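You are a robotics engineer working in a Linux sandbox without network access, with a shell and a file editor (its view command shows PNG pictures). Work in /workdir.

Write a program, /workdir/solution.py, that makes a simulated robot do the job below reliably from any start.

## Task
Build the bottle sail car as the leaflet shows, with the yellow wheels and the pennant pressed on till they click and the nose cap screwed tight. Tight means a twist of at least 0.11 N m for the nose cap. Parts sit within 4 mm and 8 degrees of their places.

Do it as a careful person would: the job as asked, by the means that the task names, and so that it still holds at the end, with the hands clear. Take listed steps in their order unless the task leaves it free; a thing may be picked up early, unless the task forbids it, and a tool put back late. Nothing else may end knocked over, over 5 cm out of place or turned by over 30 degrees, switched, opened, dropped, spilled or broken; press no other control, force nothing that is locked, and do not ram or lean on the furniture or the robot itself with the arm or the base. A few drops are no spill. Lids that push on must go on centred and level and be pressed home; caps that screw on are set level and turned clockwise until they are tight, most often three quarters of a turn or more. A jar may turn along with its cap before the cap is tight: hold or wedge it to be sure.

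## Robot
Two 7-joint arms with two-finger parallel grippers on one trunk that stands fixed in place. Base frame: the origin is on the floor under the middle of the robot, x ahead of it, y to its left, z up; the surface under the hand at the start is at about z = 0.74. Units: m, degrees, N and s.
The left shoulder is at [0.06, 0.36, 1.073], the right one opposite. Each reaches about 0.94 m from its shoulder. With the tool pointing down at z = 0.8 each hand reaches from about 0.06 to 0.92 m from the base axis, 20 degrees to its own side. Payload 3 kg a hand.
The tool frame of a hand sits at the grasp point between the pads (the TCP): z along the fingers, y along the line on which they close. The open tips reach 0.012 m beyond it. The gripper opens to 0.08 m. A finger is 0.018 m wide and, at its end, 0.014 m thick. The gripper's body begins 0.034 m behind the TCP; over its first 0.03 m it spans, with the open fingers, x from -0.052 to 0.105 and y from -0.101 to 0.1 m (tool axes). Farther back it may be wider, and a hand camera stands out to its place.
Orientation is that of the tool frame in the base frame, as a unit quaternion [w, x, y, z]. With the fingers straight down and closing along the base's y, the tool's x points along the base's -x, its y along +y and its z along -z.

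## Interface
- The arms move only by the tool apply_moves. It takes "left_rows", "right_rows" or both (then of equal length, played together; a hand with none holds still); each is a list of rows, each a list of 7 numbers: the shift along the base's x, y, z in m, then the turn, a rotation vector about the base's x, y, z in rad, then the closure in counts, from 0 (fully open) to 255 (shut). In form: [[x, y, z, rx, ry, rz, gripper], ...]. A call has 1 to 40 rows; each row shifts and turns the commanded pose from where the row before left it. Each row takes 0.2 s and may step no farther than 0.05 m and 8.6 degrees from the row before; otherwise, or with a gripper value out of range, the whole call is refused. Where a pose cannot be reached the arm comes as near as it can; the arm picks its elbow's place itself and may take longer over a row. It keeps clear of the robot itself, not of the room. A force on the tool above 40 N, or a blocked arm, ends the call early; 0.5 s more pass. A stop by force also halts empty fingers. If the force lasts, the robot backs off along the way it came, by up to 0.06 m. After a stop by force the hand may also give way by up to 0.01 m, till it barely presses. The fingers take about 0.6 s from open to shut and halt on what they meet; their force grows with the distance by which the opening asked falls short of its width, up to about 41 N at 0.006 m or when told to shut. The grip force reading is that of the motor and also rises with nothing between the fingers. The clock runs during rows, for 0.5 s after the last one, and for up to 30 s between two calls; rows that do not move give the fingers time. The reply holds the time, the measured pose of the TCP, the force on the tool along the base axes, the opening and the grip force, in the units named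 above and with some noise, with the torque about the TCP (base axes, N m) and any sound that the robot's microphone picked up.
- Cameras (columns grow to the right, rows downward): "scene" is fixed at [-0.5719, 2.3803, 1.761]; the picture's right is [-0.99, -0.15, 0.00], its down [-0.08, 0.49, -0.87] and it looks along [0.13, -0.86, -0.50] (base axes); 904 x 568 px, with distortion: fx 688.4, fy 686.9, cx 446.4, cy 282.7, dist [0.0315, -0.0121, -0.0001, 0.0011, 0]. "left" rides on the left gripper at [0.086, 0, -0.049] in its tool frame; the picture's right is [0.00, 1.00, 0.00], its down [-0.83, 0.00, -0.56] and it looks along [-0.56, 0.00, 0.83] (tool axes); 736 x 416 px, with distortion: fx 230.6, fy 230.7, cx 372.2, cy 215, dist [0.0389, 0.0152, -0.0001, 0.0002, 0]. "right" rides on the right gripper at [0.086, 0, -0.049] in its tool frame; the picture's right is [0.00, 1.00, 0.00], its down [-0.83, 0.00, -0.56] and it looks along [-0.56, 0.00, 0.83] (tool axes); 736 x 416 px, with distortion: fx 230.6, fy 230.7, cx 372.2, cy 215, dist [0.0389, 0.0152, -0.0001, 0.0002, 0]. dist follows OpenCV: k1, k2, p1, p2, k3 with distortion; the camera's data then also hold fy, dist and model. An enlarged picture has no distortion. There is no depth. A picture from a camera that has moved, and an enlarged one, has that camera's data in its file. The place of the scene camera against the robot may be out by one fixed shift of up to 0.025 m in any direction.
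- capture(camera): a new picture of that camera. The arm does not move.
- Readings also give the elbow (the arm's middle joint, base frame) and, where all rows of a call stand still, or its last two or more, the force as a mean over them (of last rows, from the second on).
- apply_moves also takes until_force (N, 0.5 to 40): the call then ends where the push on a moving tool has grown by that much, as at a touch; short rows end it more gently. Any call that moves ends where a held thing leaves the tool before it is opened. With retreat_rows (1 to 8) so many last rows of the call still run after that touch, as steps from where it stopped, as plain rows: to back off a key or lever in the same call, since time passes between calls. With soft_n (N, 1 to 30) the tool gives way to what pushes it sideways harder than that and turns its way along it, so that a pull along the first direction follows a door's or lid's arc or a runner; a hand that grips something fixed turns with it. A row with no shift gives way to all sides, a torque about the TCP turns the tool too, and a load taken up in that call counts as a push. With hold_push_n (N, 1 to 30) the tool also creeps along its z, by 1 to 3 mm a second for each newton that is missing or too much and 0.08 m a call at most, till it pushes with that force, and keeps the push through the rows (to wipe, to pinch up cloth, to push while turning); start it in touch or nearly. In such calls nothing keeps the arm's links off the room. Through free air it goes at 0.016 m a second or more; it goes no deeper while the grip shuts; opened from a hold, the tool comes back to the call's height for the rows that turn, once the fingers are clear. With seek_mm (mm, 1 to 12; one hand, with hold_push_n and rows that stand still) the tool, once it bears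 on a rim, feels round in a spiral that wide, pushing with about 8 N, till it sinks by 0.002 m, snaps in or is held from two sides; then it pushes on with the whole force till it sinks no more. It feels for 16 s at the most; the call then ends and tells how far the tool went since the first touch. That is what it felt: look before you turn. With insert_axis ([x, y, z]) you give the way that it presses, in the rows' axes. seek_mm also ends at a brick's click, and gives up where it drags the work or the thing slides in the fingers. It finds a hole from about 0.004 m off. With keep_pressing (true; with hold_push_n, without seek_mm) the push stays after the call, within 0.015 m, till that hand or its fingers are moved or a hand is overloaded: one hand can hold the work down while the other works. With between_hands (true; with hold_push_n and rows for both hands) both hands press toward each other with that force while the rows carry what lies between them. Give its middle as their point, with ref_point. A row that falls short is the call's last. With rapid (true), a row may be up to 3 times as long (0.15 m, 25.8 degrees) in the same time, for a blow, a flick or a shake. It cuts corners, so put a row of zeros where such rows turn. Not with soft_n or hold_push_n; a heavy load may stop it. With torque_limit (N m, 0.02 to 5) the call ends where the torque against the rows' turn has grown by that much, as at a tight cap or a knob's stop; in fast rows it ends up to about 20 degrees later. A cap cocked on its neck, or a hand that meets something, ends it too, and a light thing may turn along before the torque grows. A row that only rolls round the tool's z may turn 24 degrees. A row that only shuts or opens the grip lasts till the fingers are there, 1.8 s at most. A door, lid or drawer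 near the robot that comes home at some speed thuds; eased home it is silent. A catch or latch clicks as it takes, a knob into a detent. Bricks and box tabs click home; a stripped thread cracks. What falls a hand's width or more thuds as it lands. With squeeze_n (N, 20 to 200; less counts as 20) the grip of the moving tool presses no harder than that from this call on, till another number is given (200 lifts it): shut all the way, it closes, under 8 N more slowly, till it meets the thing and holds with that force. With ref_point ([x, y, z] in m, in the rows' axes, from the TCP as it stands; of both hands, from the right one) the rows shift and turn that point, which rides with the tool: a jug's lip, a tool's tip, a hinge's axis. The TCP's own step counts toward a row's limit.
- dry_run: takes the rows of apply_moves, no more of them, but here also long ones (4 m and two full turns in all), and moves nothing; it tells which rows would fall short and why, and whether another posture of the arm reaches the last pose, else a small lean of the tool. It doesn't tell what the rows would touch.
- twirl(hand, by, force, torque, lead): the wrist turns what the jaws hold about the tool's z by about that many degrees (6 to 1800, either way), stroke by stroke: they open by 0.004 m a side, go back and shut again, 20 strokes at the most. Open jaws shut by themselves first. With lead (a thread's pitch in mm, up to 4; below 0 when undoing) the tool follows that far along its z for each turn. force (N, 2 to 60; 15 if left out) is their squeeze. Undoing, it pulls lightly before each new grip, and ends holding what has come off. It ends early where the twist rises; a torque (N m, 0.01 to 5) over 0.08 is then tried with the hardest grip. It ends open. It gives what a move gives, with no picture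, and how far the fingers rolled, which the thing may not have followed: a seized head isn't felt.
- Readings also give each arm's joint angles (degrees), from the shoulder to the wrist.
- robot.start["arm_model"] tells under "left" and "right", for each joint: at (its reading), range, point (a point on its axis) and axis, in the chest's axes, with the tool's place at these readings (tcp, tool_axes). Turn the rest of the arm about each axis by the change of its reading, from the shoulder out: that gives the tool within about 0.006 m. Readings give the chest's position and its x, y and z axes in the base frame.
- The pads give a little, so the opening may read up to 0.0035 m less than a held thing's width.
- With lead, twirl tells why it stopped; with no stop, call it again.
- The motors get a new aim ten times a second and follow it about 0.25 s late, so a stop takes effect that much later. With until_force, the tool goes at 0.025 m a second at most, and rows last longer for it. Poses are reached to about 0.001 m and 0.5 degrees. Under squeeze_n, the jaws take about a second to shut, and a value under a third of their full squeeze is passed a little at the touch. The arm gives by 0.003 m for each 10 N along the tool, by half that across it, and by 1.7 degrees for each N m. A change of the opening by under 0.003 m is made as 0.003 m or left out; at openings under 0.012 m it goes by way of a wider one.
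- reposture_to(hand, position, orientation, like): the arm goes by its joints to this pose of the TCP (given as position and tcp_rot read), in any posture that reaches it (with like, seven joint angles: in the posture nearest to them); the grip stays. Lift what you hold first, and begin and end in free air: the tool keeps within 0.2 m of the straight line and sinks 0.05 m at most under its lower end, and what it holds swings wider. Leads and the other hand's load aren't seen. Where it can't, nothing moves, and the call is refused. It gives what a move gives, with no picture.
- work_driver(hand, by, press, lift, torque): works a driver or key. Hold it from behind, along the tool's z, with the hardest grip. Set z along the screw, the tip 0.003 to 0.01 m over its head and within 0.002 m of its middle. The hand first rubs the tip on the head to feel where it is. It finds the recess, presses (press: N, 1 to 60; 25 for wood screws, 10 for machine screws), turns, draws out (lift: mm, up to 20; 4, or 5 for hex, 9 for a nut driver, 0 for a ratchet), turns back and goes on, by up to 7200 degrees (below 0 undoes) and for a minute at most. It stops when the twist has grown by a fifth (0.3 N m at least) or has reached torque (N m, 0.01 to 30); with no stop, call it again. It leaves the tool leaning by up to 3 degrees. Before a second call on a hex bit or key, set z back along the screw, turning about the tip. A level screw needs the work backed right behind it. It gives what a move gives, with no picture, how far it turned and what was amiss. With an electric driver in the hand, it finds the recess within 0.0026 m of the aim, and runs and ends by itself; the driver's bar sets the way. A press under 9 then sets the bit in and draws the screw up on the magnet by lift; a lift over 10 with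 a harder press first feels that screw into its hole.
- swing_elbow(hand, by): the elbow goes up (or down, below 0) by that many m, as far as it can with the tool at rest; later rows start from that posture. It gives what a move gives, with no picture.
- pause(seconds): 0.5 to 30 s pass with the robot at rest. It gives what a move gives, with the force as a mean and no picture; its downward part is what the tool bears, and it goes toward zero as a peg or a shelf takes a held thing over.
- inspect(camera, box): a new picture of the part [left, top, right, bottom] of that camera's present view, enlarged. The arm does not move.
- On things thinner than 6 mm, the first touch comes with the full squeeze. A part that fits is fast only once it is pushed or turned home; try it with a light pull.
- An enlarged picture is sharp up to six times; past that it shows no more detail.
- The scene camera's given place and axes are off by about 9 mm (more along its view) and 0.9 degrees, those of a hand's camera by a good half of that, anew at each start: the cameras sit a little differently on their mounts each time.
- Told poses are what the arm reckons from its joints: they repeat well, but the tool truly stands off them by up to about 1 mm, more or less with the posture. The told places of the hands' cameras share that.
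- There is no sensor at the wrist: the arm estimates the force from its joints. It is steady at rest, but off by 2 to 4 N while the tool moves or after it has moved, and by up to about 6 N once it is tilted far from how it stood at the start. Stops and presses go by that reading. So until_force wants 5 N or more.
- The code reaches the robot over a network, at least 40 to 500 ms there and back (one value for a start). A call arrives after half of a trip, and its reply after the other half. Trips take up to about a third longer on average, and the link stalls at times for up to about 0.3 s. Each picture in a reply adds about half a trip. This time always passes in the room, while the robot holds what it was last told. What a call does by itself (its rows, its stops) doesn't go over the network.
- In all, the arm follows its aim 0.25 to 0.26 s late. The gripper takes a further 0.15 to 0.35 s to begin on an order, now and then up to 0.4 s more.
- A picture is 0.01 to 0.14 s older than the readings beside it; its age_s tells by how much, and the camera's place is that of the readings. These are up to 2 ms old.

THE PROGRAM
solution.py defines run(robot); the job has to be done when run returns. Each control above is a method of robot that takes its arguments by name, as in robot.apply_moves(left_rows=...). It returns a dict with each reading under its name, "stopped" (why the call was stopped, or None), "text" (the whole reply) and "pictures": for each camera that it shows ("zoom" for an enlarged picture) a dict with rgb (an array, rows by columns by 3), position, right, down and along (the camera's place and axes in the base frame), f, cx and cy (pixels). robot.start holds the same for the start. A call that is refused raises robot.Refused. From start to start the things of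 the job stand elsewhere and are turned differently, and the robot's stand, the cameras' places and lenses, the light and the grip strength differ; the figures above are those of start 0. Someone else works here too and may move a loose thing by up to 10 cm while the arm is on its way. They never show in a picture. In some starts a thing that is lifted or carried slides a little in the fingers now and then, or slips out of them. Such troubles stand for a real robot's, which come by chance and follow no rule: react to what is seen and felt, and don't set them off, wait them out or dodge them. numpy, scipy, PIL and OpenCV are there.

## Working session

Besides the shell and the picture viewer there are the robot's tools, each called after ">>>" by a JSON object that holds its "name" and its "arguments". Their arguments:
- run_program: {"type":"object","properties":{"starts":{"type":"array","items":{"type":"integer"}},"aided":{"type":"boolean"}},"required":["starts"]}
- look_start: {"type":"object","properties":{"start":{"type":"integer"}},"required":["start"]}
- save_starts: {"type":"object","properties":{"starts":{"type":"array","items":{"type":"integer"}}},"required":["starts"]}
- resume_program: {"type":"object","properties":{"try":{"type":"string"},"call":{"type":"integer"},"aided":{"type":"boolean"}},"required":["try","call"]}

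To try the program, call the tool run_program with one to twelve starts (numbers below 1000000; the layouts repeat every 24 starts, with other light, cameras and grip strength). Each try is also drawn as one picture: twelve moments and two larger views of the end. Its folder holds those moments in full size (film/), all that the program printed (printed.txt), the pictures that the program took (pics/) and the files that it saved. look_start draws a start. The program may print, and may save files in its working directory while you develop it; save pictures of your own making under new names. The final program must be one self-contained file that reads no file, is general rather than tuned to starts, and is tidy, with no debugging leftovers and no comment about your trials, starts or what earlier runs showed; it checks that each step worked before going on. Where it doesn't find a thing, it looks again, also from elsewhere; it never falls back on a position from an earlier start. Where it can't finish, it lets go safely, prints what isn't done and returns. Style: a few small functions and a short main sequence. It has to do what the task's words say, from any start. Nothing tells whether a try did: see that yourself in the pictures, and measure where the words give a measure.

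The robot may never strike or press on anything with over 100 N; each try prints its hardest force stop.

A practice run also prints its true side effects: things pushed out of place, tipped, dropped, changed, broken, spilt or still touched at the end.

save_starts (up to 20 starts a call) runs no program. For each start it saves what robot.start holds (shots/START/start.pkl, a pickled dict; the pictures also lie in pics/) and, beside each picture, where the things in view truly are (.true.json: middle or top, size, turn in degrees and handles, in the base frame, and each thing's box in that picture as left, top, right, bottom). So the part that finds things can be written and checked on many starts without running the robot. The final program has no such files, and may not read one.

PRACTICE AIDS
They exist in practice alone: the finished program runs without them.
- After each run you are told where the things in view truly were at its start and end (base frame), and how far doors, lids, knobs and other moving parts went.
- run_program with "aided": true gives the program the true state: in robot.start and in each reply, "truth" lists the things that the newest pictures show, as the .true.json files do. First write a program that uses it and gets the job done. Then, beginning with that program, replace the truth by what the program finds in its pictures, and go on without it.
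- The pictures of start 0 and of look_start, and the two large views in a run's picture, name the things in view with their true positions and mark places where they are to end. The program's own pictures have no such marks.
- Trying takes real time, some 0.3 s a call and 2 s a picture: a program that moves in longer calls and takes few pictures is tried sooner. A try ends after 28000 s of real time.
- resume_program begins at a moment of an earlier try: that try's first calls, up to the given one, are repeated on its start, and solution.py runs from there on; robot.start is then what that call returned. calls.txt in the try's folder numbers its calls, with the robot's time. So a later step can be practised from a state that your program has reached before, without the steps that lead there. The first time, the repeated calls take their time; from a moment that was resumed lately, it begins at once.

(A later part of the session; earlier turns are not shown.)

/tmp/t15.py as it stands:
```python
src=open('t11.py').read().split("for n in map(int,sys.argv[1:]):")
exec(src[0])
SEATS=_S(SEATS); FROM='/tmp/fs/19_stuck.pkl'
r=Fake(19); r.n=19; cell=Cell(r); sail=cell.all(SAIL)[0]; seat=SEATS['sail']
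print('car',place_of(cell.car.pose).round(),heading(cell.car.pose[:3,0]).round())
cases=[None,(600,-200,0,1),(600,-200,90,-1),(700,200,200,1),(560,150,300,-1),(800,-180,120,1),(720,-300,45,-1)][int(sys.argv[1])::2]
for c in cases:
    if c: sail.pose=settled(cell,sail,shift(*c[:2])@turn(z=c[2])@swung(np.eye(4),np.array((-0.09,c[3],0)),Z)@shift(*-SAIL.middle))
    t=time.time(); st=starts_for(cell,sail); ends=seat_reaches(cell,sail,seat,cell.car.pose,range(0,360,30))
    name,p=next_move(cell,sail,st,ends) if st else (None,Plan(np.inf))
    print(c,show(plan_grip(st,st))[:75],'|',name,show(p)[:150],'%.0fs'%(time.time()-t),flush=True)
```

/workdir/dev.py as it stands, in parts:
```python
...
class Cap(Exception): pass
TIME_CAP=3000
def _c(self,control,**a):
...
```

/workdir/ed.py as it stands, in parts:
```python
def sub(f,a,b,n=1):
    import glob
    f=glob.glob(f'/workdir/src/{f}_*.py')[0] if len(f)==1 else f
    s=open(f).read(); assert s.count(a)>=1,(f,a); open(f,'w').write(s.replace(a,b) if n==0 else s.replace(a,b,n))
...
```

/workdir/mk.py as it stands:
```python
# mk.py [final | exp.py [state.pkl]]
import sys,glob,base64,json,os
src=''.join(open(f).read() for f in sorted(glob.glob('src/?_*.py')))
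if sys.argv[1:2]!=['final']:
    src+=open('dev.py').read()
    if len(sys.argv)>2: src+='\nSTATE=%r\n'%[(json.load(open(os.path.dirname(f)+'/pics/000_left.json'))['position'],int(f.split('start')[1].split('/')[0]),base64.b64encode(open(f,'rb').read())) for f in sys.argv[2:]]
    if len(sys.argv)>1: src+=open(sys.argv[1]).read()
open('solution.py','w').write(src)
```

View /tmp/m.png

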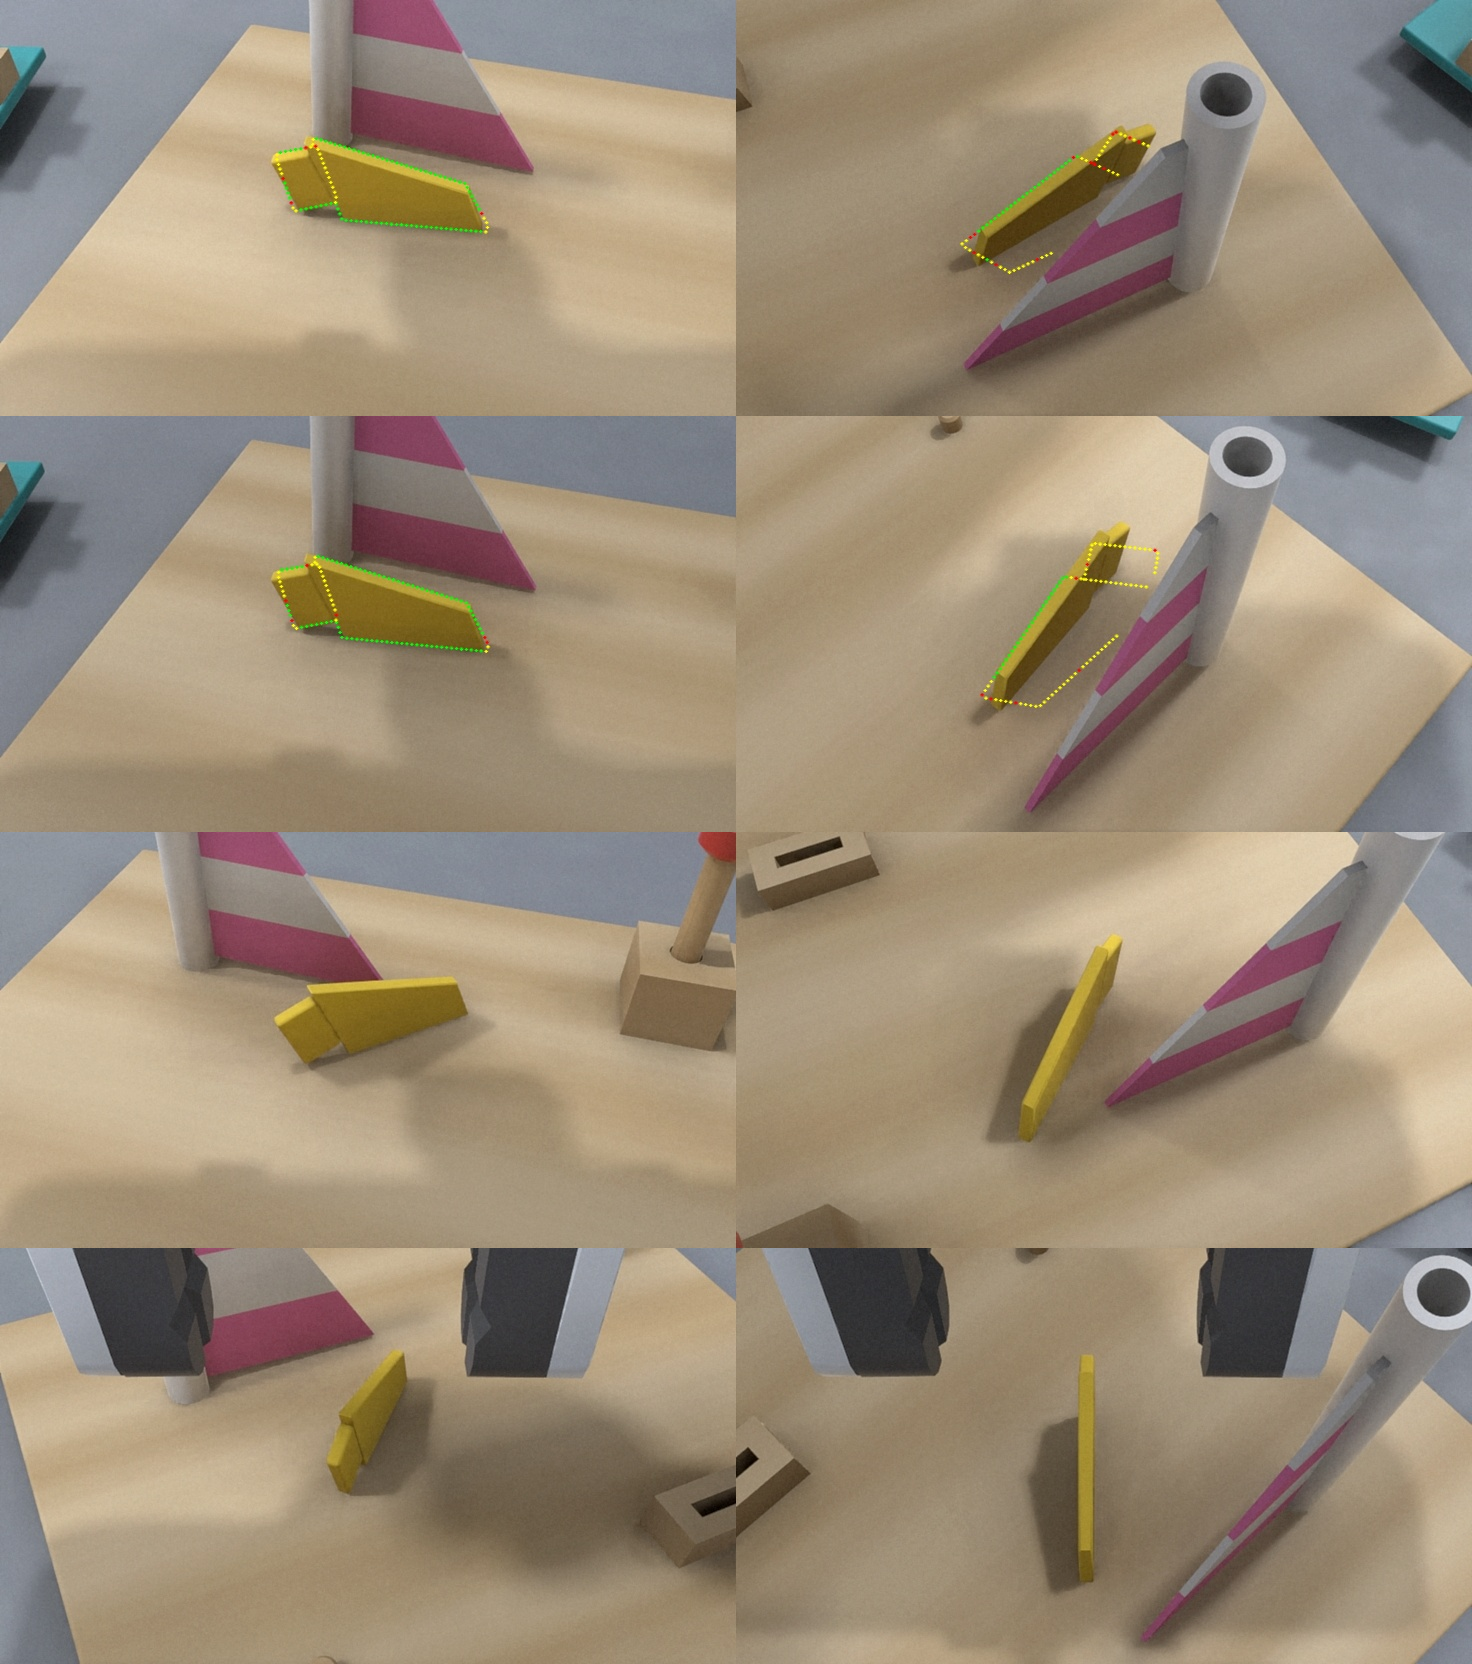

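```bash
cd /workdir && cat src/b_parts.py; cat ed.py
```

```text
# ---------------------------------------------------------------- parts

TABLE = 740.0
UPRIGHT = turn(x=90)


class Kind:
    """What is known of a part in advance, in its own frame.

    shape    its solids; colour is the one it is looked for by
    stops    the directions that may point up when it is set down
    falls    those that may point up besides when it has fallen
    pinches  where it can be gripped: middle, direction of closing, width, cost
    stand    the direction that points up in its holder on a parts board
    holder   the solids of that holder
    spins    whether it is round about its z
    """

    def __init__(self, name, colour, shape, stops, falls=(), pinches=(), stand=None, holder=None, spins=False):
        self.name, self.colour, self.shape = name, colour, shape
        self.stops, self.falls = stops, list(falls)
        self.pinches, self.stand, self.spins = pinches, stand, spins
        self.holder = holder and Kind(name + " holder", None, holder, [])
        self.corners = np.vstack([solid.corners for solid in shape])
        self.spot = np.vstack([solid.corners for solid in shape if solid.colour == colour]).mean(axis=0)
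        self.middle = (self.corners.min(axis=0) + self.corners.max(axis=0)) / 2
        self.radius = np.linalg.norm(self.corners - self.middle, axis=1).max()
        self.skin = np.vstack([solid.skin(max(2.5, self.radius / 22)) for solid in shape])
        spans = np.c_[self.corners.min(axis=0), self.corners.max(axis=0)]
        self.envelope = rod(1.08 * spans[0, 1], *spans[2], sides=8) if spins else box(*spans)


def chassis_shape():
    deck = [(x, side * y) for x, y in ((-100, 15.8), (-84, 27.8), (99.8, 27.8)) for side in (-1, 1)]
    shape = [slab(deck, (5.2, 10), "teal"),
             box((38, 60), (-11, 11), (10, 36.1), "wood"), rod(4, 36.1, 36.2, "dark", shift(49)),
             box((68, 99), (-8, 8), (10, 22.1), "wood"), box((73.3, 93.7), (-2.2, 2.2), (22.1, 22.2), "dark")]
    for x, side in itertools.product((-34, 14), (-1, 1)):
        shape.append(box((x - 7.8, x + 7.8), (22.7 * side, 27.7 * side), (10, 35.8), "wood"))
    return shape + [rod(6.2, -30, 30, "bright", shift(x) @ UPRIGHT, 16) for x in (-66, 66)]


def sail_shape():
    stripes = [slab([(6.4, z), (69 - 0.72 * z, z), (55.3 - 0.72 * z, z + 19), (6.4, z + 19)], (-1, 1), colour, UPRIGHT)
               for z, colour in ((4, "pink"), (23, "white"), (42, "pink"), (61, "white"))]
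    return stripes + [rod(6.6, 0, 92, "white"), rod(4.3, 92, 92.1, "dark")]


def lid(radius, height, colour, filling="wood", wall=1.5):
    """A bottle cap, with the edge of its top, and its underside."""
    return [lathe([(radius, 0), (radius, height - 1), (radius - 1, height)], colour),
            rod(radius - 1, height, height + 0.1, "crease"), rod(radius - wall, -0.1, 0, filling)]


POCKET = [box((15, 21), (-19, 19), (-6, 18))]
CHASSIS = Kind("chassis", "teal", chassis_shape(), [Z], [Y, -Y, -Z],
               [((49, 0, 27), X, 22, 0), ((49, 0, 27), Y, 22, 0.1), ((-34, 0, 27), Y, 56, 0.2),
                ((14, 0, 27), Y, 56, 0.2), ((-10, 25, 28), X, 64, 0.4), ((-10, -25, 28), X, 64, 0.4),
                ((-10, 0, 7), Y, 56, 1)])
AXLE = Kind("axle", "red", lid(21, 12, "red") + [lathe([(3, 0), (3, -71), (1.8, -72)], "wood", sides=16)],
            [(-1, 0, 0.26), -Z], [], [((0, 0, 6), Y, 42, 0), ((0, 0, -25), Y, 6, 1), ((0, 0, -55), Y, 6, 1.5)],
            stand=-X, holder=POCKET + [box((-2, 21), (-13, 13), (-59, -51))], spins=True)
WHEEL = Kind("yellow wheel", "yellow", lid(21, 12, "yellow") + [rod(3.6, -0.2, 0, "dark")],
             [Z, -Z, -X], [], [((0, 0, 6), Y, 42, 0)], stand=-X, holder=POCKET, spins=True)
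BOTTLE = Kind("bottle", "orange",
              [rod(21.6, 8, 87.5, "orange"), lathe([(18, 0), (21.3, 4), (21.7, 8)], "white"),
               lathe([(22, 87.5), (20.8, 93), (12.5, 106)], "white"),
               rod(16.5, 106, 108, "bright"), rod(12.7, 108, 125, "bright")],
              [Z, -X], [],
              [((0, 0, 120), Y, 26, 0), ((0, 0, 47), Y, 44, 0.1), ((0, 0, 20), Y, 44, 1), ((0, 0, 75), Y, 44, 1)],
              spins=True)
CAP = Kind("cap", "blue", lid(16.2, 13, "blue", "dark", 3),
           [Z, -X], [-Z], [((0, 0, 7), Y, 32, 0), ((0, 0, 11), Y, 32, 0.1)], spins=True)
FIN = Kind("fin", "yellow",
           [slab([(-13.3, 0), (16, 0), (30.3, 38), (14.7, 38)], (-1.5, 1.5), "yellow", UPRIGHT),
            box((-9.8, 9.8), (-1.5, 1.5), (-12, 0), "yellow")],
           [Y, -Y], [], [((17, 0, 26), Y, 3, 0), ((0, 0, -11), X, 20, 0.5), ((11, 0, 19), (0.88, 0, -0.47), 25, 1)],
           stand=Z, holder=[box((-17.5, 17.5), (-9, 9), (-12, 0)), box((-126, -112), (-10, 6), (-12, -3))])
MAST = Kind("mast", "red", [rod(3.8, 0, 60, "wood", sides=16), rod(7.3, 59, 66.5, "red"),
                            lathe([(3.8, 65.5), (3.8, 174), (3, 175)], "wood", sides=16)],
            [(-1, 0, 0.03)], [(-1, 0, -0.06)],
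            [((0, 0, 160), Y, 7.6, 0), ((0, 0, 90), Y, 7.6, 0.1), ((0, 0, 125), Y, 7.6, 0.3), ((0, 0, 35), Y, 7.6, 1)],
            stand=Z, holder=[rod(17, 0, 26, sides=8)], spins=True)
SAIL = Kind("sail", "pink", sail_shape(), [(-0.09, 1, 0), (-0.09, -1, 0)], [],
            [((0, 0, 80), Y, 13, 0), ((0, 0, 90.6), X, 13, 0.1), ((0, 0, 45), Y, 13, 1)],
            stand=Z, holder=[rod(4, 0, 26, sides=8)])
PENNANT = Kind("pennant", "purple",
               [lathe([(8, 0), (8, 15), (5, 18)], "purple"), rod(2, 18, 40, "wood", sides=16),
                slab([(2.3, 23.2), (34, 31.3), (2.3, 39.2)], (-1, 1), "purple", UPRIGHT)],
               [(-0.2, 1, 0), (-0.2, -1, 0), Z], [X],
               [((0, 0, 8), turn(z=angle)[:3, 0], 16, 0) for angle in (-70, -40, -12, 12, 40, 70, 90)]
               + [((0, 0, 20), Z, 40, 2)])
BOARD = Kind("parts board", "wood", [box((-125, 125), (-120, 120), (0, 9), "wood")], [Z])
BOARD.skin = BOARD.skin[(np.abs(BOARD.skin[:, :2]) > (124, 119)).any(axis=1)]  # its top counts as floor
LEAFLET = Kind("leaflet", "paper",
               [slab([(-10, 0), (10, 0), (146, 272), (126, 272)], (-222, 222), "paper", UPRIGHT)], [Z])
KIT = [BOARD, BOARD, CHASSIS, BOTTLE, SAIL, AXLE, AXLE, MAST, FIN, WHEEL, WHEEL, CAP, PENNANT]


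def pointing(place, towards, tilt, camera_over=True):
    """A tool pose that leans out of the vertical towards a heading."""
    return shift(*place) @ turn(z=towards) @ turn(y=-tilt) @ DOWN @ turn(z=180 * camera_over)


# A seat is where a part belongs: its pose on a base part, and how far it slides to get there. The tool that
# brings it and the one that holds the base are given in the chassis' frame: x aft, y to the yellow side, z up.
Seat = collections.namedtuple("Seat", "kind base pose stroke side tool hold", defaults=(None, None, None))
BY_POSTS = pointing((-10, 30, 33), -90, 48)
TIPPED = shift(0, -30.5, -21) @ turn(x=-14) @ shift(0, 30.5, 21)  # how the car rests on its red wheels alone
SEATS = {
    **{f"{end} axle": Seat(AXLE, "chassis", shift(x, -30.5, -0.4) @ turn(x=90), 72,
                           "left", pointing((x, -42, 5), 90, 35), BY_POSTS)
       for end, x in (("front", -66), ("rear", 66))},
    **{f"{end} wheel": Seat(WHEEL, f"{end} axle", shift(z=-62) @ turn(x=180), 10,
                            "right", pointing((x, 44, 8), -90, 55), pointing((x, -44, 8), 90, 55))
       for end, x in (("rear", 66), ("front", -66))},
    "bottle": Seat(BOTTLE, "chassis", shift(37, 0, 32) @ turn(y=-90), 26),
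    "cap": Seat(CAP, "bottle", shift(z=115.3), 10,
                "left", pointing((-94, 0, 35), 0, 70), pointing((-9, 0, 35), 180, 25, False)),
    "fin": Seat(FIN, "chassis", shift(83.5, 0, 22), 12),
    "mast": Seat(MAST, "chassis", shift(49, 0, 10), 26),
    "sail": Seat(SAIL, "mast", shift(z=66.5), 108.5),
    "pennant": Seat(PENNANT, "mast", shift(z=162), 13)}
AXLES, WHEELS = list(SEATS)[:2], list(SEATS)[2:4]


class Thing:
    """A part in the room. It may ride on a carrier: a hand or another part."""

    def __init__(self, kind, pose):
        self.kind, self.carrier, self.offset = kind, None, pose
        self.vague, self.shunned = False, []

    @property
    def pose(self):
        return self.offset if self.carrier is None else self.carrier.pose @ self.offset

    @pose.setter
    def pose(self, pose):
        self.offset = pose if self.carrier is None else inv(self.carrier.pose) @ pose

    @property
    def middle(self):
        return moved(self.pose, self.kind.middle)

    @property
    def corners(self):
        return moved(self.pose, self.kind.corners)

    def ride(self, carrier):
        pose = self.pose
        self.carrier = carrier
        self.pose = pose

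    def rides(self, carrier):
        return self.carrier is carrier or isinstance(self.carrier, Thing) and self.carrier.rides(carrier)

    @property
    def skin(self):
        return moved(self.pose, self.kind.skin)

    def bodies(self):
        return [(solid, self.pose) for solid in self.kind.shape]
def sub(f,a,b,n=1):
    import glob
    f=glob.glob(f'/workdir/src/{f}_*.py')[0] if len(f)==1 else f
    s=open(f).read(); assert s.count(a)>=1,(f,a); open(f,'w').write(s.replace(a,b) if n==0 else s.replace(a,b,n))
def cut(f,a,b,new):
    """replace from start of a up to start of b (b None: to the end)"""
    import glob
    f=glob.glob(f'/workdir/src/{f}_*.py')[0] if len(f)==1 else f
    s=open(f).read(); i=s.index(a); j=len(s) if b is None else s.index(b,i+1); open(f,'w').write(s[:i]+new+s[j:])
```

```bash
cd /workdir && cat > /tmp/p.py <<'E'
from ed import *
sub('b','''           [Y, -Y], [], [((17, 0, 26), Y, 3, 0),''','''           [Y, -Y], [(-0.92, 0, 0.39), (0.8, 0, -0.6)],
           [((17, 0, 26), Y, 3, 0),''')
E
python /tmp/p.py && python mk.py && (python trec.py 036_start171 41 42 46 47 52 2>&1 | grep -v STAT > /tmp/a.txt & python trec.py 036_start171 55 56 60 64 66 2>&1 | grep -v STAT > /tmp/b.txt; wait; cat /tmp/a.txt /tmp/b.txt); cat t15.py; sed -n '/^def grips_on/,/^def /p' src/e_planning.py
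```

```text
41 old  ('fin', [785.0, -209.0, 757.0], [-0.42, -0.91, -0.02], -135, 'vague') 6.9s 
    new ('fin', [780.0, -211.0, 761.0], [-0.94, -0.01, 0.35], [0.2, -0.9, 0.3], 'vague') 3.2s
42 old  ('fin', [785.0, -208.0, 757.0], [-0.13, -0.99, -0.06], -141, 'vague') 5.7s 
    new ('fin', [782.0, -210.0, 760.0], [-0.94, 0.0, 0.35], [0.2, -0.9, 0.4], '') 2.9s
46 old  ('fin', [786.0, -208.0, 756.0], [-0.37, -0.93, 0.02], -138, 'vague') 6.2s 
    new ('fin', [781.0, -211.0, 760.0], [-0.94, -0.01, 0.35], [0.2, -0.9, 0.3], '') 3.0s
47 old  ('fin', [786.0, -208.0, 756.0], [-0.12, -0.99, -0.05], -142, 'vague') 8.9s 
    new ('fin', [782.0, -210.0, 760.0], [-0.94, 0.0, 0.35], [0.2, -0.9, 0.4], '') 2.9s
52 old  ('fin', [781.0, -209.0, 760.0], [-0.91, -0.18, 0.37], -101, 'vague') 5.9s 
    new ('fin', [781.0, -210.0, 760.0], [-0.94, 0.0, 0.35], [0.2, -0.9, 0.3], '') 2.6s
55 old  ('fin', [794.0, -252.0, 761.0], [-0.24, -0.8, 0.55], -139, 'vague') 8.0s 
    new ('fin', [797.0, -252.0, 760.0], [-0.94, -0.0, 0.35], [0.7, -0.7, 0.3], '') 2.9s
56 old  None 6.5s 
    new ('fin', [796.0, -252.0, 760.0], [-0.94, 0.01, 0.35], [0.7, -0.7, 0.4], '') 2.8s
60 old  None 5.7s 
    new ('fin', [767.0, -233.0, 761.0], [-0.94, 0.01, 0.35], [0.6, -0.7, 0.4], '') 3.0s
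64 old  None 5.7s 
    new ('fin', [769.0, -231.0, 760.0], [-0.93, 0.01, 0.36], [0.7, -0.6, 0.4], 'vague') 2.9s
66 old  None 4.8s 
    new ('fin', [768.0, -231.0, 761.0], [-0.93, 0.01, 0.36], [0.7, -0.6, 0.4], '') 2.3s
# t15.py name trials layouts... : dropped part beside the built car: grips, nudges
import sys,os; A=sys.argv[1:]; sys.argv=sys.argv[:1]; os.environ['FROM']=A[0]
exec(open('t9.py').read())
K=SEATS[A[0]].kind; res=collections.Counter(); t0=time.time(); ims=[]
for n in map(int,A[2:]):
    r=Fake(n); r.n=n; rng=np.random.default_rng(n); cell=Cell(r)
    for h in cell.hands: park(h)
    th=loose_parts(cell,K)[0]; a=th.middle; b=place_of(cell.seat_pose(SEATS[A[0]]))
    others=np.vstack([t.skin for t in cell.things if t is not th])
    for trial in range(int(A[1])):
        c=a+(b-a)*rng.uniform()
        for k in range(500):
            ups=K.stops[:2]
            pose=turn(z=rng.uniform(0,360))@swung(np.eye(4),ups[rng.integers(len(ups))],Z)@shift(*-K.middle)
            th.pose=settled(cell,th,shift(*c[:2]+rng.normal(0,25+k/3,2))@pose)
            if footing(cell,th.skin,others)>2: break
        out=''; im=np.full((500,700,3),255,np.uint8)
        for p in others: cv2.circle(im,(int(350-p[1]),int(950-p[0])),1,(90,90,90))
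        for h in cell.hands: h.shunned=[]
        for k in range(5):
            for p in th.skin: cv2.circle(im,(int(350-p[1]),int(950-p[0])),1,(60*k,0,255-60*k))
            if starts_for(cell,th): out+='grip'; break
            p=_pn(cell,th)
            if not p.hand: out+='STUCK'; break
            p.hand.shunned.append(p.start)
            d=place_of(p.end)-place_of(p.start); th.pose=settled(cell,th,shift(*d*(1-9/np.linalg.norm(d)))@th.pose); out+='n'
        res[out]+=1; print(n,out,'%.0f'%(time.time()-t0),end='; ',flush=True)
        if time.time()-t0>60: break
        if 'grip' not in out or len(out)>6: ims.append(cv2.putText(im,f'{n} {out}',(5,20),0,.7,(0,0,0),2))
print(A[0],dict(res),'%.0f s'%(time.time()-t0))
if ims: ims=ims[:6]; ims+=[ims[0]*0]*(-len(ims)%2); cv2.imwrite(f'/tmp/n_{A[0]}.png',np.vstack([np.hstack(ims[i:i+2]) for i in range(0,len(ims),2)]))
def grips_on(thing):
    """The ways to hold a thing. If it is in a hand, the last one is the way it is held."""
    if not isinstance(thing.carrier, Hand):
        return grips(thing.kind)
    tool = inv(thing.offset)
    spin = turn(z=90 - heading(tool[:, 1])) if thing.kind.spins else np.eye(4)
    return grips(thing.kind) + [Grip(spin @ tool, round(thing.carrier.width + 1), 0)]


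def alike_poses(kind, pose):
```

```bash
cd /workdir && sed -e 's/ups=K.stops\[:2\]/ups=K.falls/' -e "s/if starts_for(cell,th): out+='grip'; break/if (st:=starts_for(cell,th)): nm,pl=next_move(cell,th,st,seat_reaches(cell,th,SEATS[A[0]],cell.car.pose)); out+='grip-%s-%s'%(nm,pl.width); break/" t15.py > t16.py && (timeout 100 python t16.py fin 5 3 19 > /tmp/a.txt 2>&1 & timeout 100 python t16.py fin 5 14 22 > /tmp/b.txt 2>&1; wait; tail -n 3 /tmp/a.txt /tmp/b.txt); sed -n '/^def grips(/,/^def grips_on/p' src/e_planning.py
```

```text
==> /tmp/a.txt <==
    - plan_meeting  fin
    - plan_rest  fin
3 grip-set down-3 88;     - plan_meeting  fin

==> /tmp/b.txt <==
    - plan_meeting  fin
    - plan_rest  fin
14 grip-set down-3 58; def grips(kind):
    """The ways to hold a part with nothing but the pads touching it: the tool's pose in the part's frame."""
    offsets = np.array([(0, 0), (0, 4), (0, 8), (3, 2), (-3, 2), (6, 7), (-6, 7), (0, 11.5 if kind is FIN else 10)])
    shifts, ways = np.c_[offsets[:, 0], 0 * offsets[:, 0], -offsets[:, 1]], []
    costs = 0.04 * np.abs(offsets).sum(axis=1) + (offsets[:, 1] > 8)
    for (middle, closing, width, cost), tilt, flip in itertools.product(
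            kind.pinches, range(0, 360, 10), (0,) if kind.spins else (0, 180)):
        tool = shift(*middle) @ swung(np.eye(4), Y, closing) @ turn(y=tilt) @ turn(z=flip)
        clear, skin = np.ones(len(shifts), bool), moved(inv(tool), kind.skin)
        for solid in fingers(width + 4) + HAND_BODY:
            near = skin[solid.distance(skin) < 14]
            clear[clear] = (solid.distance(near - shifts[clear, None]) > 1.4).all(axis=1)
        ways += [Grip(tool @ shift(*shifts[i]), width, cost + costs[i]) for i in np.flatnonzero(clear)]
    return ways


def grips_on(thing):
```

```bash
cd /workdir && cat > /tmp/p.py <<'E'
from ed import *
sub('b','''           [((17, 0, 26), Y, 3, 0), ((0, 0, -11), X, 20, 0.5), ((11, 0, 19), (0.88, 0, -0.47), 25, 1)],''','''           [((17, 0, 26), Y, 3, 0), ((4, 0, 13), Y, 3, 1),
            ((0, 0, -11), X, 20, 0.5), ((11, 0, 19), (0.88, 0, -0.47), 25, 1)],''')
E
python /tmp/p.py && python mk.py && sed -i 's/ups=K.falls/ups=K.falls[trial%2:][:1]/' t16.py && (timeout 60 python t16.py fin 5 3 > /tmp/a.txt 2>&1 & timeout 60 python t16.py fin 5 14 > /tmp/b.txt 2>&1; wait; tail -n 12 /tmp/a.txt /tmp/b.txt); sed -n '/^def plan_meeting/,/^def /p' src/e_planning.py
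```

```text
==> /tmp/a.txt <==
    - plan_meeting  fin
3 grip-hold up-3 13;     - plan_meeting  fin
3 grip-hold up-3 22;     - plan_meeting  fin
3 grip-hold up-3 44;     - plan_meeting  fin
3 grip-hold up-3 57; 
==> /tmp/b.txt <==
    - plan_meeting  fin
    - plan_meeting  fin
    - plan_rest  fin
14 grip-set down-3 25;     - plan_meeting  fin
14 grip-hold up-3 31;     - plan_meeting  fin
14 grip-hold up-3 53;     - plan_meeting  fin
def plan_meeting(cell, thing, starts, ends):
    """How to hold a thing up, so that the other hand can take it with a grip that suits one of the ends."""
    best = Plan(np.inf)
    givers = [start for start in starts if any(end.hand is start.hand.other for end in ends)]
    for up, yaw in itertools.product([X, -X, Z, -Z] + [Y, -Y] * (not thing.kind.spins), range(0, 360, 45)):
        pose = shift(*MEETING) @ turn(z=yaw) @ swung(np.eye(4), up, Z) @ shift(*-thing.kind.middle)
        for giver in {start.hand for start in givers}:
            plan = plan_grip(givers, [Reach(giver, thing, pose, 12)])
            if plan.cost + 1 < best.cost:
                stance = Stance(plan.end, giver.arm.solve(plan.end)[0][0], plan.width + 6)
                cost = plan.cost + plan_grip([Reach(giver.other, thing, pose, way=0 * Z, beside=stance)], ends).cost
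                best = plan._replace(cost=cost) if cost < best.cost else best
    return best


def plan_rest(cell, thing, starts, near=MIDDLE):
```

```bash
cd /workdir && grep -n -i "bottle" runs/035_start206/log.txt | grep -v "fit#" | cut -c1-250 | head -20; grep -n "SLIP" runs/035_start206/log.txt | cut -c1-60; t=$(grep "SLIP" runs/035_start206/log.txt | head -1 | awk '{print $1}'); awk -v t=$t '$2>t-14 && $2<t+1 {print $1,$2,$13,$17,$21}' runs/035_start206/postures.txt; sed -n '/^def route/,/^def park/p' src/e_planning.py
```

```text
21: 105.0   recognise#15 orange [602. 145. 780.] -> ('bottle', [607.0, 141.0, 802.0], [0.0, 0.0, 1.0], 1, '') 1.5s
54: 237.1   -> [pose[660. 100. 761.] h180  [bottle]] (1.2s)
55: 237.1 fetch  bottle 
56: 237.1 grasp plan(left c=0.16 w=26 at [607. 141. 863.] z[ 0.  0. -1.] x[-0.9 -0.5 -0. ] -> [620. 570. 864.] z[ 0. -0. -1.] x[-1.   0.3 -0. ]) bottle
61: 255.8 put plan(left c=0.00 w=26 at [607. 141. 906.] z[-0.  0. -1.] x[-0.9 -0.5  0. ] -> [664. 629. 871.] z[ 0. -0. -1.] x[-0. -1.  0.]) bottle
310:1006.9 SAVED bottle t=1006.90
327:1040.9 fetch  bottle 
328:1040.9 grasp plan(left c=1.16 w=44 at [666. 624. 789.] z[-0.5  0.8 -0.3] x[-0.2  0.3  0.9] -> [663. 112. 797.] z[-0.1 -0.3 -0.9] x[ 0.2  0.9 -0.3]) bottle
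333:1056.7 line_up plan(left c=1.16 w=44 at [666. 624. 789.] z[-0.5  0.8 -0.3] x[-0.2  0.3  0.9] -> [663. 112. 797.] z[-0.1 -0.3 -0.9] x[ 0.2  0.9 -0.3]) bottle 
352:1109.4 survey TROUBLE out of sight: bottle
353:1109.4 TROUBLE out of sight: bottle
366:1157.1 survey TROUBLE out of sight: bottle
367:1157.1 TROUBLE out of sight: bottle
381:1205.9 survey TROUBLE out of sight: bottle
382:1205.9 TROUBLE out of sight: bottle
399:1258.4 survey TROUBLE out of sight: bottle
400:1258.4 TROUBLE out of sight: bottle
413:1307.0 survey TROUBLE out of sight: bottle
414:1307.0 TROUBLE out of sight: bottle
430:1357.9 survey TROUBLE out of sight: bottle
155: 533.8 SLIP/REFUSED st position: [-0.0, -0.0, 1.073] | c
334:1064.2 SLIP/REFUSED n: [-0.0001, -0.0, 1.073] | chest ax
right 527.5 563.0 1.8 814.3
right 529.7 595.0 -11.1 816.3
def route(hand, goal):
    """A clear way to a pose: back along the fingers and up as far as need be, across by the joints, and down.

    A load is carried low. The way comes in two legs if the elbow has to be raised before the way down.
    """
    arm, room, ends = hand.arm, Room(hand, hand.width, hand.other, hand.load), np.array([hand.pose, goal])
    gaps = np.minimum([room.at(hand.pose, hand.posture), room.at(goal, arm.solve(goal)[0][0])], 10) - 1

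    def ending(posture, path, berth):
        checks = np.array(finer(path, 20))
        aways = np.linalg.norm(checks[:, None, :2, 3] - ends[:, :2, 3], axis=2)
        turns = np.transpose([apart(checks, end)[1] for end in ends])
        margins = np.maximum(gaps + 0.15 * (aways - 20).clip(0), (gaps + turns / 3).clip(max=5.5)).min(axis=1)
        for tool, posture, margin in zip(checks, arm.track(posture, checks), margins.clip(max=berth)):
            if room.at(tool, posture) < margin:
                return None
        return posture

    def legs(backs, over, berth):
        across, down = finer([ends[0], backs[0], over[0]], 30) + over, over[-1:] + finer([over[-1], backs[1], goal], 30)
        if (posture := ending(hand.posture, across, berth)) is not None:
            sags = hand.sag(posture, down[0]) > SAG
            posture = arm.solve(down[0])[0][0] if sags else posture
            if ending(posture, down, berth) is not None and hand.can_follow(across + down):
                return [across, down] if sags else [across + down]
        return None

    for berth, height, back in itertools.product((22, 6), (0, 30, 80, 150, 230, 320), (0, 50)):
        backs = ends @ shift(z=-back)
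        lifts = (backs[:, 2, 3].min() + height - backs[:, 2, 3]).clip(0)
        tops = [shift(z=lift) @ pose for lift, pose in zip(lifts, backs)]
        (easy,), (strain,) = arm.solve(tops[1], spare=3)
        if np.isinf(strain) or gaps[1] < -3:
            continue
        posture = list(arm.track(hand.posture, finer([ends[0], backs[0], tops[0]], 30)))[-1]
        over = tops[:1] + joint_path(hand, tops[0], posture, tops[1], easy)
        if high := legs(backs, over, berth):
            depths, berth = [lifts[0], *[height] * (len(over) - 2), lifts[1]], min(berth, 14)
            return hand.load and height > 30 and legs(backs, sunk(room, posture, over, depths, berth), berth) or high
    return None


def travel(hand, goal, legs=None):
    """Takes a hand to a pose, slowly if it has a load.

    If there is no way, the other hand makes room, unless it is holding something, or the hand feels its way up.
    """
    legs, other = legs or route(hand, goal), hand.other
    if not legs and not other.gripping and make_way(other):
        legs = route(hand, goal)
    if not legs and Room(hand, hand.width, other, hand.load).at(hand.pose, hand.posture) < 0:
        hand.go(shift(z=50) @ hand.pose, 5, until_force=7)
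        legs = route(hand, goal)
    stop = None if legs else "there is no clear way"
    for number, leg in enumerate(legs or ()):
        if number and not stop:
            hand.raise_elbow()
        stop = stop or hand.follow((finer([hand.pose] + leg, 18) if hand.load else leg) + leg[-1:] * 2)
    if stop or max(gap_between(hand.pose, goal) / (4, 2)) > 1:
        hand.shunned.append(goal)
        raise Trouble(f"the {hand.side} hand did not arrive: {stop}")


def lookout_pose(hand, lookout=LOOKOUTS[0]):
    x, y, z, towards = lookout
    return pointing((x, y * hand.outward, z), towards * hand.outward, 10, camera_over=False)


def park(hand, lookout=LOOKOUTS[0]):
```

```bash
cd /workdir && sed -i 's/^TIME_CAP=3000/TIME_CAP=2750/' dev.py && python mk.py && python -m py_compile solution.py && grep -c PRACTICE solution.py; awk 'length>120 {print FILENAME": "FNR}' src/*.py; rm -rf /tmp/src_037; cp -r src /tmp/src_037
```

```text
0
```

>>> {"name": "run_program", "arguments": {"starts": [240,242,245,247]}}

```text
start 240: the program ran to its end; ended at 1367 s after 749 calls; force stops 0; side effects: none; picture: runs/037_start240/film.png
truly, at the start (base frame, m): car chassis middle [0.608, 0.143, 0.762], turned -125.0 degrees; wheel axle middle [0.575, 0.505, 0.77], turned -99.0 degrees; wheel axle middle [0.563, 0.431, 0.77], turned -99.0 degrees; body bottle middle [0.915, 0.446, 0.802], turned -50.0 degrees; sail mast middle [0.705, -0.247, 0.836], turned -88.0 degrees; striped sail middle [0.686, -0.129, 0.794], turned -88.0 degrees; tail fin middle [0.575, -0.231, 0.774], turned -88.0 degrees; cap wheel middle [0.697, 0.488, 0.77], turned -99.0 degrees; cap wheel middle [0.685, 0.414, 0.77], turned -99.0 degrees; nose cap middle [0.662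, 0.55, 0.753], turned -45.0 degrees; mast pennant middle [0.663, -0.229, 0.754], turned 71.0 degrees; sail car second parts board middle [0.627, -0.17, 0.757], turned -88.0 degrees; sail car first parts board middle [0.616, 0.423, 0.756], turned -99.0 degrees
truly, at the end (base frame, m): car chassis middle [0.658, 0.121, 0.776], turned -102.0 degrees; wheel axle middle [0.643, 0.056, 0.761], turned -102.0 degrees; wheel axle middle [0.672, 0.185, 0.761], turned -102.0 degrees; body bottle middle [0.665, 0.145, 0.793], turned -15.0 degrees; sail mast middle [0.648, 0.071, 0.859], turned 157.0 degrees; striped sail middle [0.644, 0.041, 0.884], turned -99.0 degrees; tail fin middle [0.639, 0.031, 0.796], turned -102.0 degrees; cap wheel middle [0.709, 0.177, 0.761], turned -102.0 degrees; cap wheel middle [0.68, 0.048, 0.761], turned -102.0 degrees; nose cap middle [0.678, 0.201, 0.792], turned -14.0 degrees; mast pennant middle [0.646, 0.056, 0.954], turned -102.0 degrees; sail car first parts board middle [0.616, 0.424, 0.756], turned -99.0 degrees; sail car second parts board middle [0.628, -0.171, 0.757], turned -88.0 degrees
The sail car is built.

start 242: the program ran to its end; ended at 1845 s after 959 calls; force stops 2, the hardest at 45 N; side effects: none; picture: runs/037_start242/film.png
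truly, at the start (base frame, m): car chassis middle [0.679, 0.098, 0.762], turned -82.0 degrees; wheel axle middle [0.654, 0.456, 0.77], turned -103.0 degrees; wheel axle middle [0.636, 0.383, 0.77], turned -103.0 degrees; body bottle middle [0.587, 0.315, 0.811], turned 161.0 degrees; sail mast middle [0.721, -0.373, 0.837], turned -108.0 degrees; striped sail middle [0.746, -0.256, 0.794], turned -108.0 degrees; tail fin middle [0.606, -0.312, 0.774], turned -108.0 degrees; cap wheel middle [0.774, 0.429, 0.77], turned -103.0 degrees; cap wheel middle [0.756, 0.356, 0.77], turned -103.0 degrees; nose cap middle [0.572, 0.081, 0.746], turned 82.0 degrees; mast pennant middle [0.571, -0.05, 0.745], turned -133.0 degrees; sail car second parts board middle [0.677, -0.274, 0.757], turned -108.0 degrees; sail car first parts board middle [0.688, 0.37, 0.756], turned -103.0 degrees
truly, at the end (base frame, m): car chassis middle [0.739, 0.026, 0.776], turned -98.0 degrees; wheel axle middle [0.728, -0.039, 0.761], turned -98.0 degrees; wheel axle middle [0.746, 0.092, 0.761], turned -98.0 degrees; body bottle middle [0.538, 0.007, 0.761], turned 143.0 degrees; sail mast middle [0.721, -0.373, 0.837], turned -108.0 degrees; striped sail middle [0.746, -0.256, 0.794], turned -108.0 degrees; tail fin middle [0.606, -0.312, 0.774], turned -108.0 degrees; cap wheel middle [0.784, 0.086, 0.761], turned -98.0 degrees; cap wheel middle [0.765, -0.044, 0.761], turned -98.0 degrees; nose cap middle [0.579, 0.048, 0.76], turned 135.0 degrees; mast pennant middle [0.571, -0.05, 0.745], turned -133.0 degrees; sail car first parts board middle [0.688, 0.371, 0.756], turned -103.0 degrees; sail car second parts board middle [0.677, -0.274, 0.757], turned -108.0 degrees
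the chassis is not where it was; backing off
the cap does not screw down; backing off
the cap is not where it was
the cap is not where it was; backing off
no grip on the cap serves; backing off
the right hand did not arrive: stopped in row 16 (left hand): the force on the tool passed its limit at 45 N (the readings are from after the stop); the commanded pose is now the measured one; backing off
the jaws did not get round the cap; backing off
the right hand did not arrive: stopped in row 18 (left hand): the force on the tool passed its limit at 42 N (the readings are from after the stop); the commanded pose is now the measured one; backing off
the jaws did not get round the cap; backing off
the jaws did not get round the cap; backing off
the jaws did not get round the cap; backing off
the jaws did not get round the cap; backing off
Not done: cap, fin, mast, sail, pennant, the last check

start 245: the program ran to its end; ended at 1640 s after 851 calls; force stops 0; side effects: none; picture: runs/037_start245/film.png
truly, at the start (base frame, m): car chassis middle [0.724, 0.041, 0.762], turned -76.0 degrees; wheel axle middle [0.706, 0.389, 0.77], turned -91.0 degrees; wheel axle middle [0.705, 0.314, 0.77], turned -91.0 degrees; body bottle middle [0.593, 0.221, 0.802], turned -72.0 degrees; sail mast middle [0.81, -0.3, 0.837], turned -92.0 degrees; striped sail middle [0.8, -0.182, 0.794], turned -92.0 degrees; tail fin middle [0.682, -0.276, 0.774], turned -92.0 degrees; cap wheel middle [0.829, 0.389, 0.77], turned -91.0 degrees; cap wheel middle [0.828, 0.314, 0.77], turned -91.0 degrees; nose cap middle [0.901, 0.514, 0.746], turned -29.0 degrees; mast pennant middle [0.637, -0.123, 0.754], turned -23.0 degrees; sail car second parts board middle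 [0.739, -0.219, 0.757], turned -92.0 degrees; sail car first parts board middle [0.758, 0.313, 0.756], turned -91.0 degrees
truly, at the end (base frame, m): car chassis middle [0.621, 0.039, 0.776], turned -87.0 degrees; wheel axle middle [0.623, -0.027, 0.761], turned -87.0 degrees; wheel axle middle [0.616, 0.105, 0.761], turned -87.0 degrees; body bottle middle [0.62, 0.065, 0.792], turned -169.0 degrees; sail mast middle [0.624, -0.011, 0.859], turned -117.0 degrees; striped sail middle [0.625, -0.042, 0.885], turned -89.0 degrees; tail fin middle [0.626, -0.053, 0.796], turned -87.0 degrees; cap wheel middle [0.654, 0.107, 0.761], turned -87.0 degrees; cap wheel middle [0.66, -0.025, 0.761], turned -87.0 degrees; nose cap middle [0.617, 0.123, 0.791], turned -176.0 degrees; mast pennant middle [0.625, -0.026, 0.954], turned -88.0 degrees
The sail car is built.

start 247: the program ran to its end; ended at 1654 s after 895 calls; force stops 0; side effects: none; picture: runs/037_start247/film.png
truly, at the start (base frame, m): car chassis middle [0.765, 0.064, 0.762], turned -65.0 degrees; wheel axle middle [0.694, 0.404, 0.77], turned -94.0 degrees; wheel axle middle [0.688, 0.33, 0.77], turned -94.0 degrees; body bottle middle [0.799, 0.611, 0.802], turned -125.0 degrees; sail mast middle [0.771, -0.314, 0.837], turned -96.0 degrees; striped sail middle [0.769, -0.195, 0.794], turned -96.0 degrees; tail fin middle [0.645, -0.28, 0.774], turned -96.0 degrees; cap wheel middle [0.817, 0.396, 0.77], turned -94.0 degrees; cap wheel middle [0.811, 0.322, 0.77], turned -94.0 degrees; nose cap middle [0.873, 0.02, 0.746], turned -91.0 degrees; mast pennant middle [0.886, -0.306, 0.745], turned 87.0 degrees; sail car second parts board middle [0.705, -0.228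, 0.757], turned -96.0 degrees; sail car first parts board middle [0.741, 0.326, 0.756], turned -94.0 degrees
truly, at the end (base frame, m): car chassis middle [0.72, 0.041, 0.776], turned -91.0 degrees; wheel axle middle [0.718, -0.025, 0.761], turned -91.0 degrees; wheel axle middle [0.721, 0.106, 0.761], turned -91.0 degrees; body bottle middle [0.722, 0.067, 0.792], turned 0.0 degrees; sail mast middle [0.719, -0.01, 0.859], turned -79.0 degrees; striped sail middle [0.718, -0.04, 0.884], turned -92.0 degrees; tail fin middle [0.718, -0.051, 0.796], turned -91.0 degrees; cap wheel middle [0.759, 0.106, 0.761], turned -91.0 degrees; cap wheel middle [0.756, -0.026, 0.761], turned -91.0 degrees; nose cap middle [0.725, 0.125, 0.791], turned 178.0 degrees; mast pennant middle [0.72, -0.025, 0.954], turned -92.0 degrees
the cap can't be reached; backing off
something slipped out of the right hand; backing off
the mast is not where it was; backing off
The sail car is built.
```

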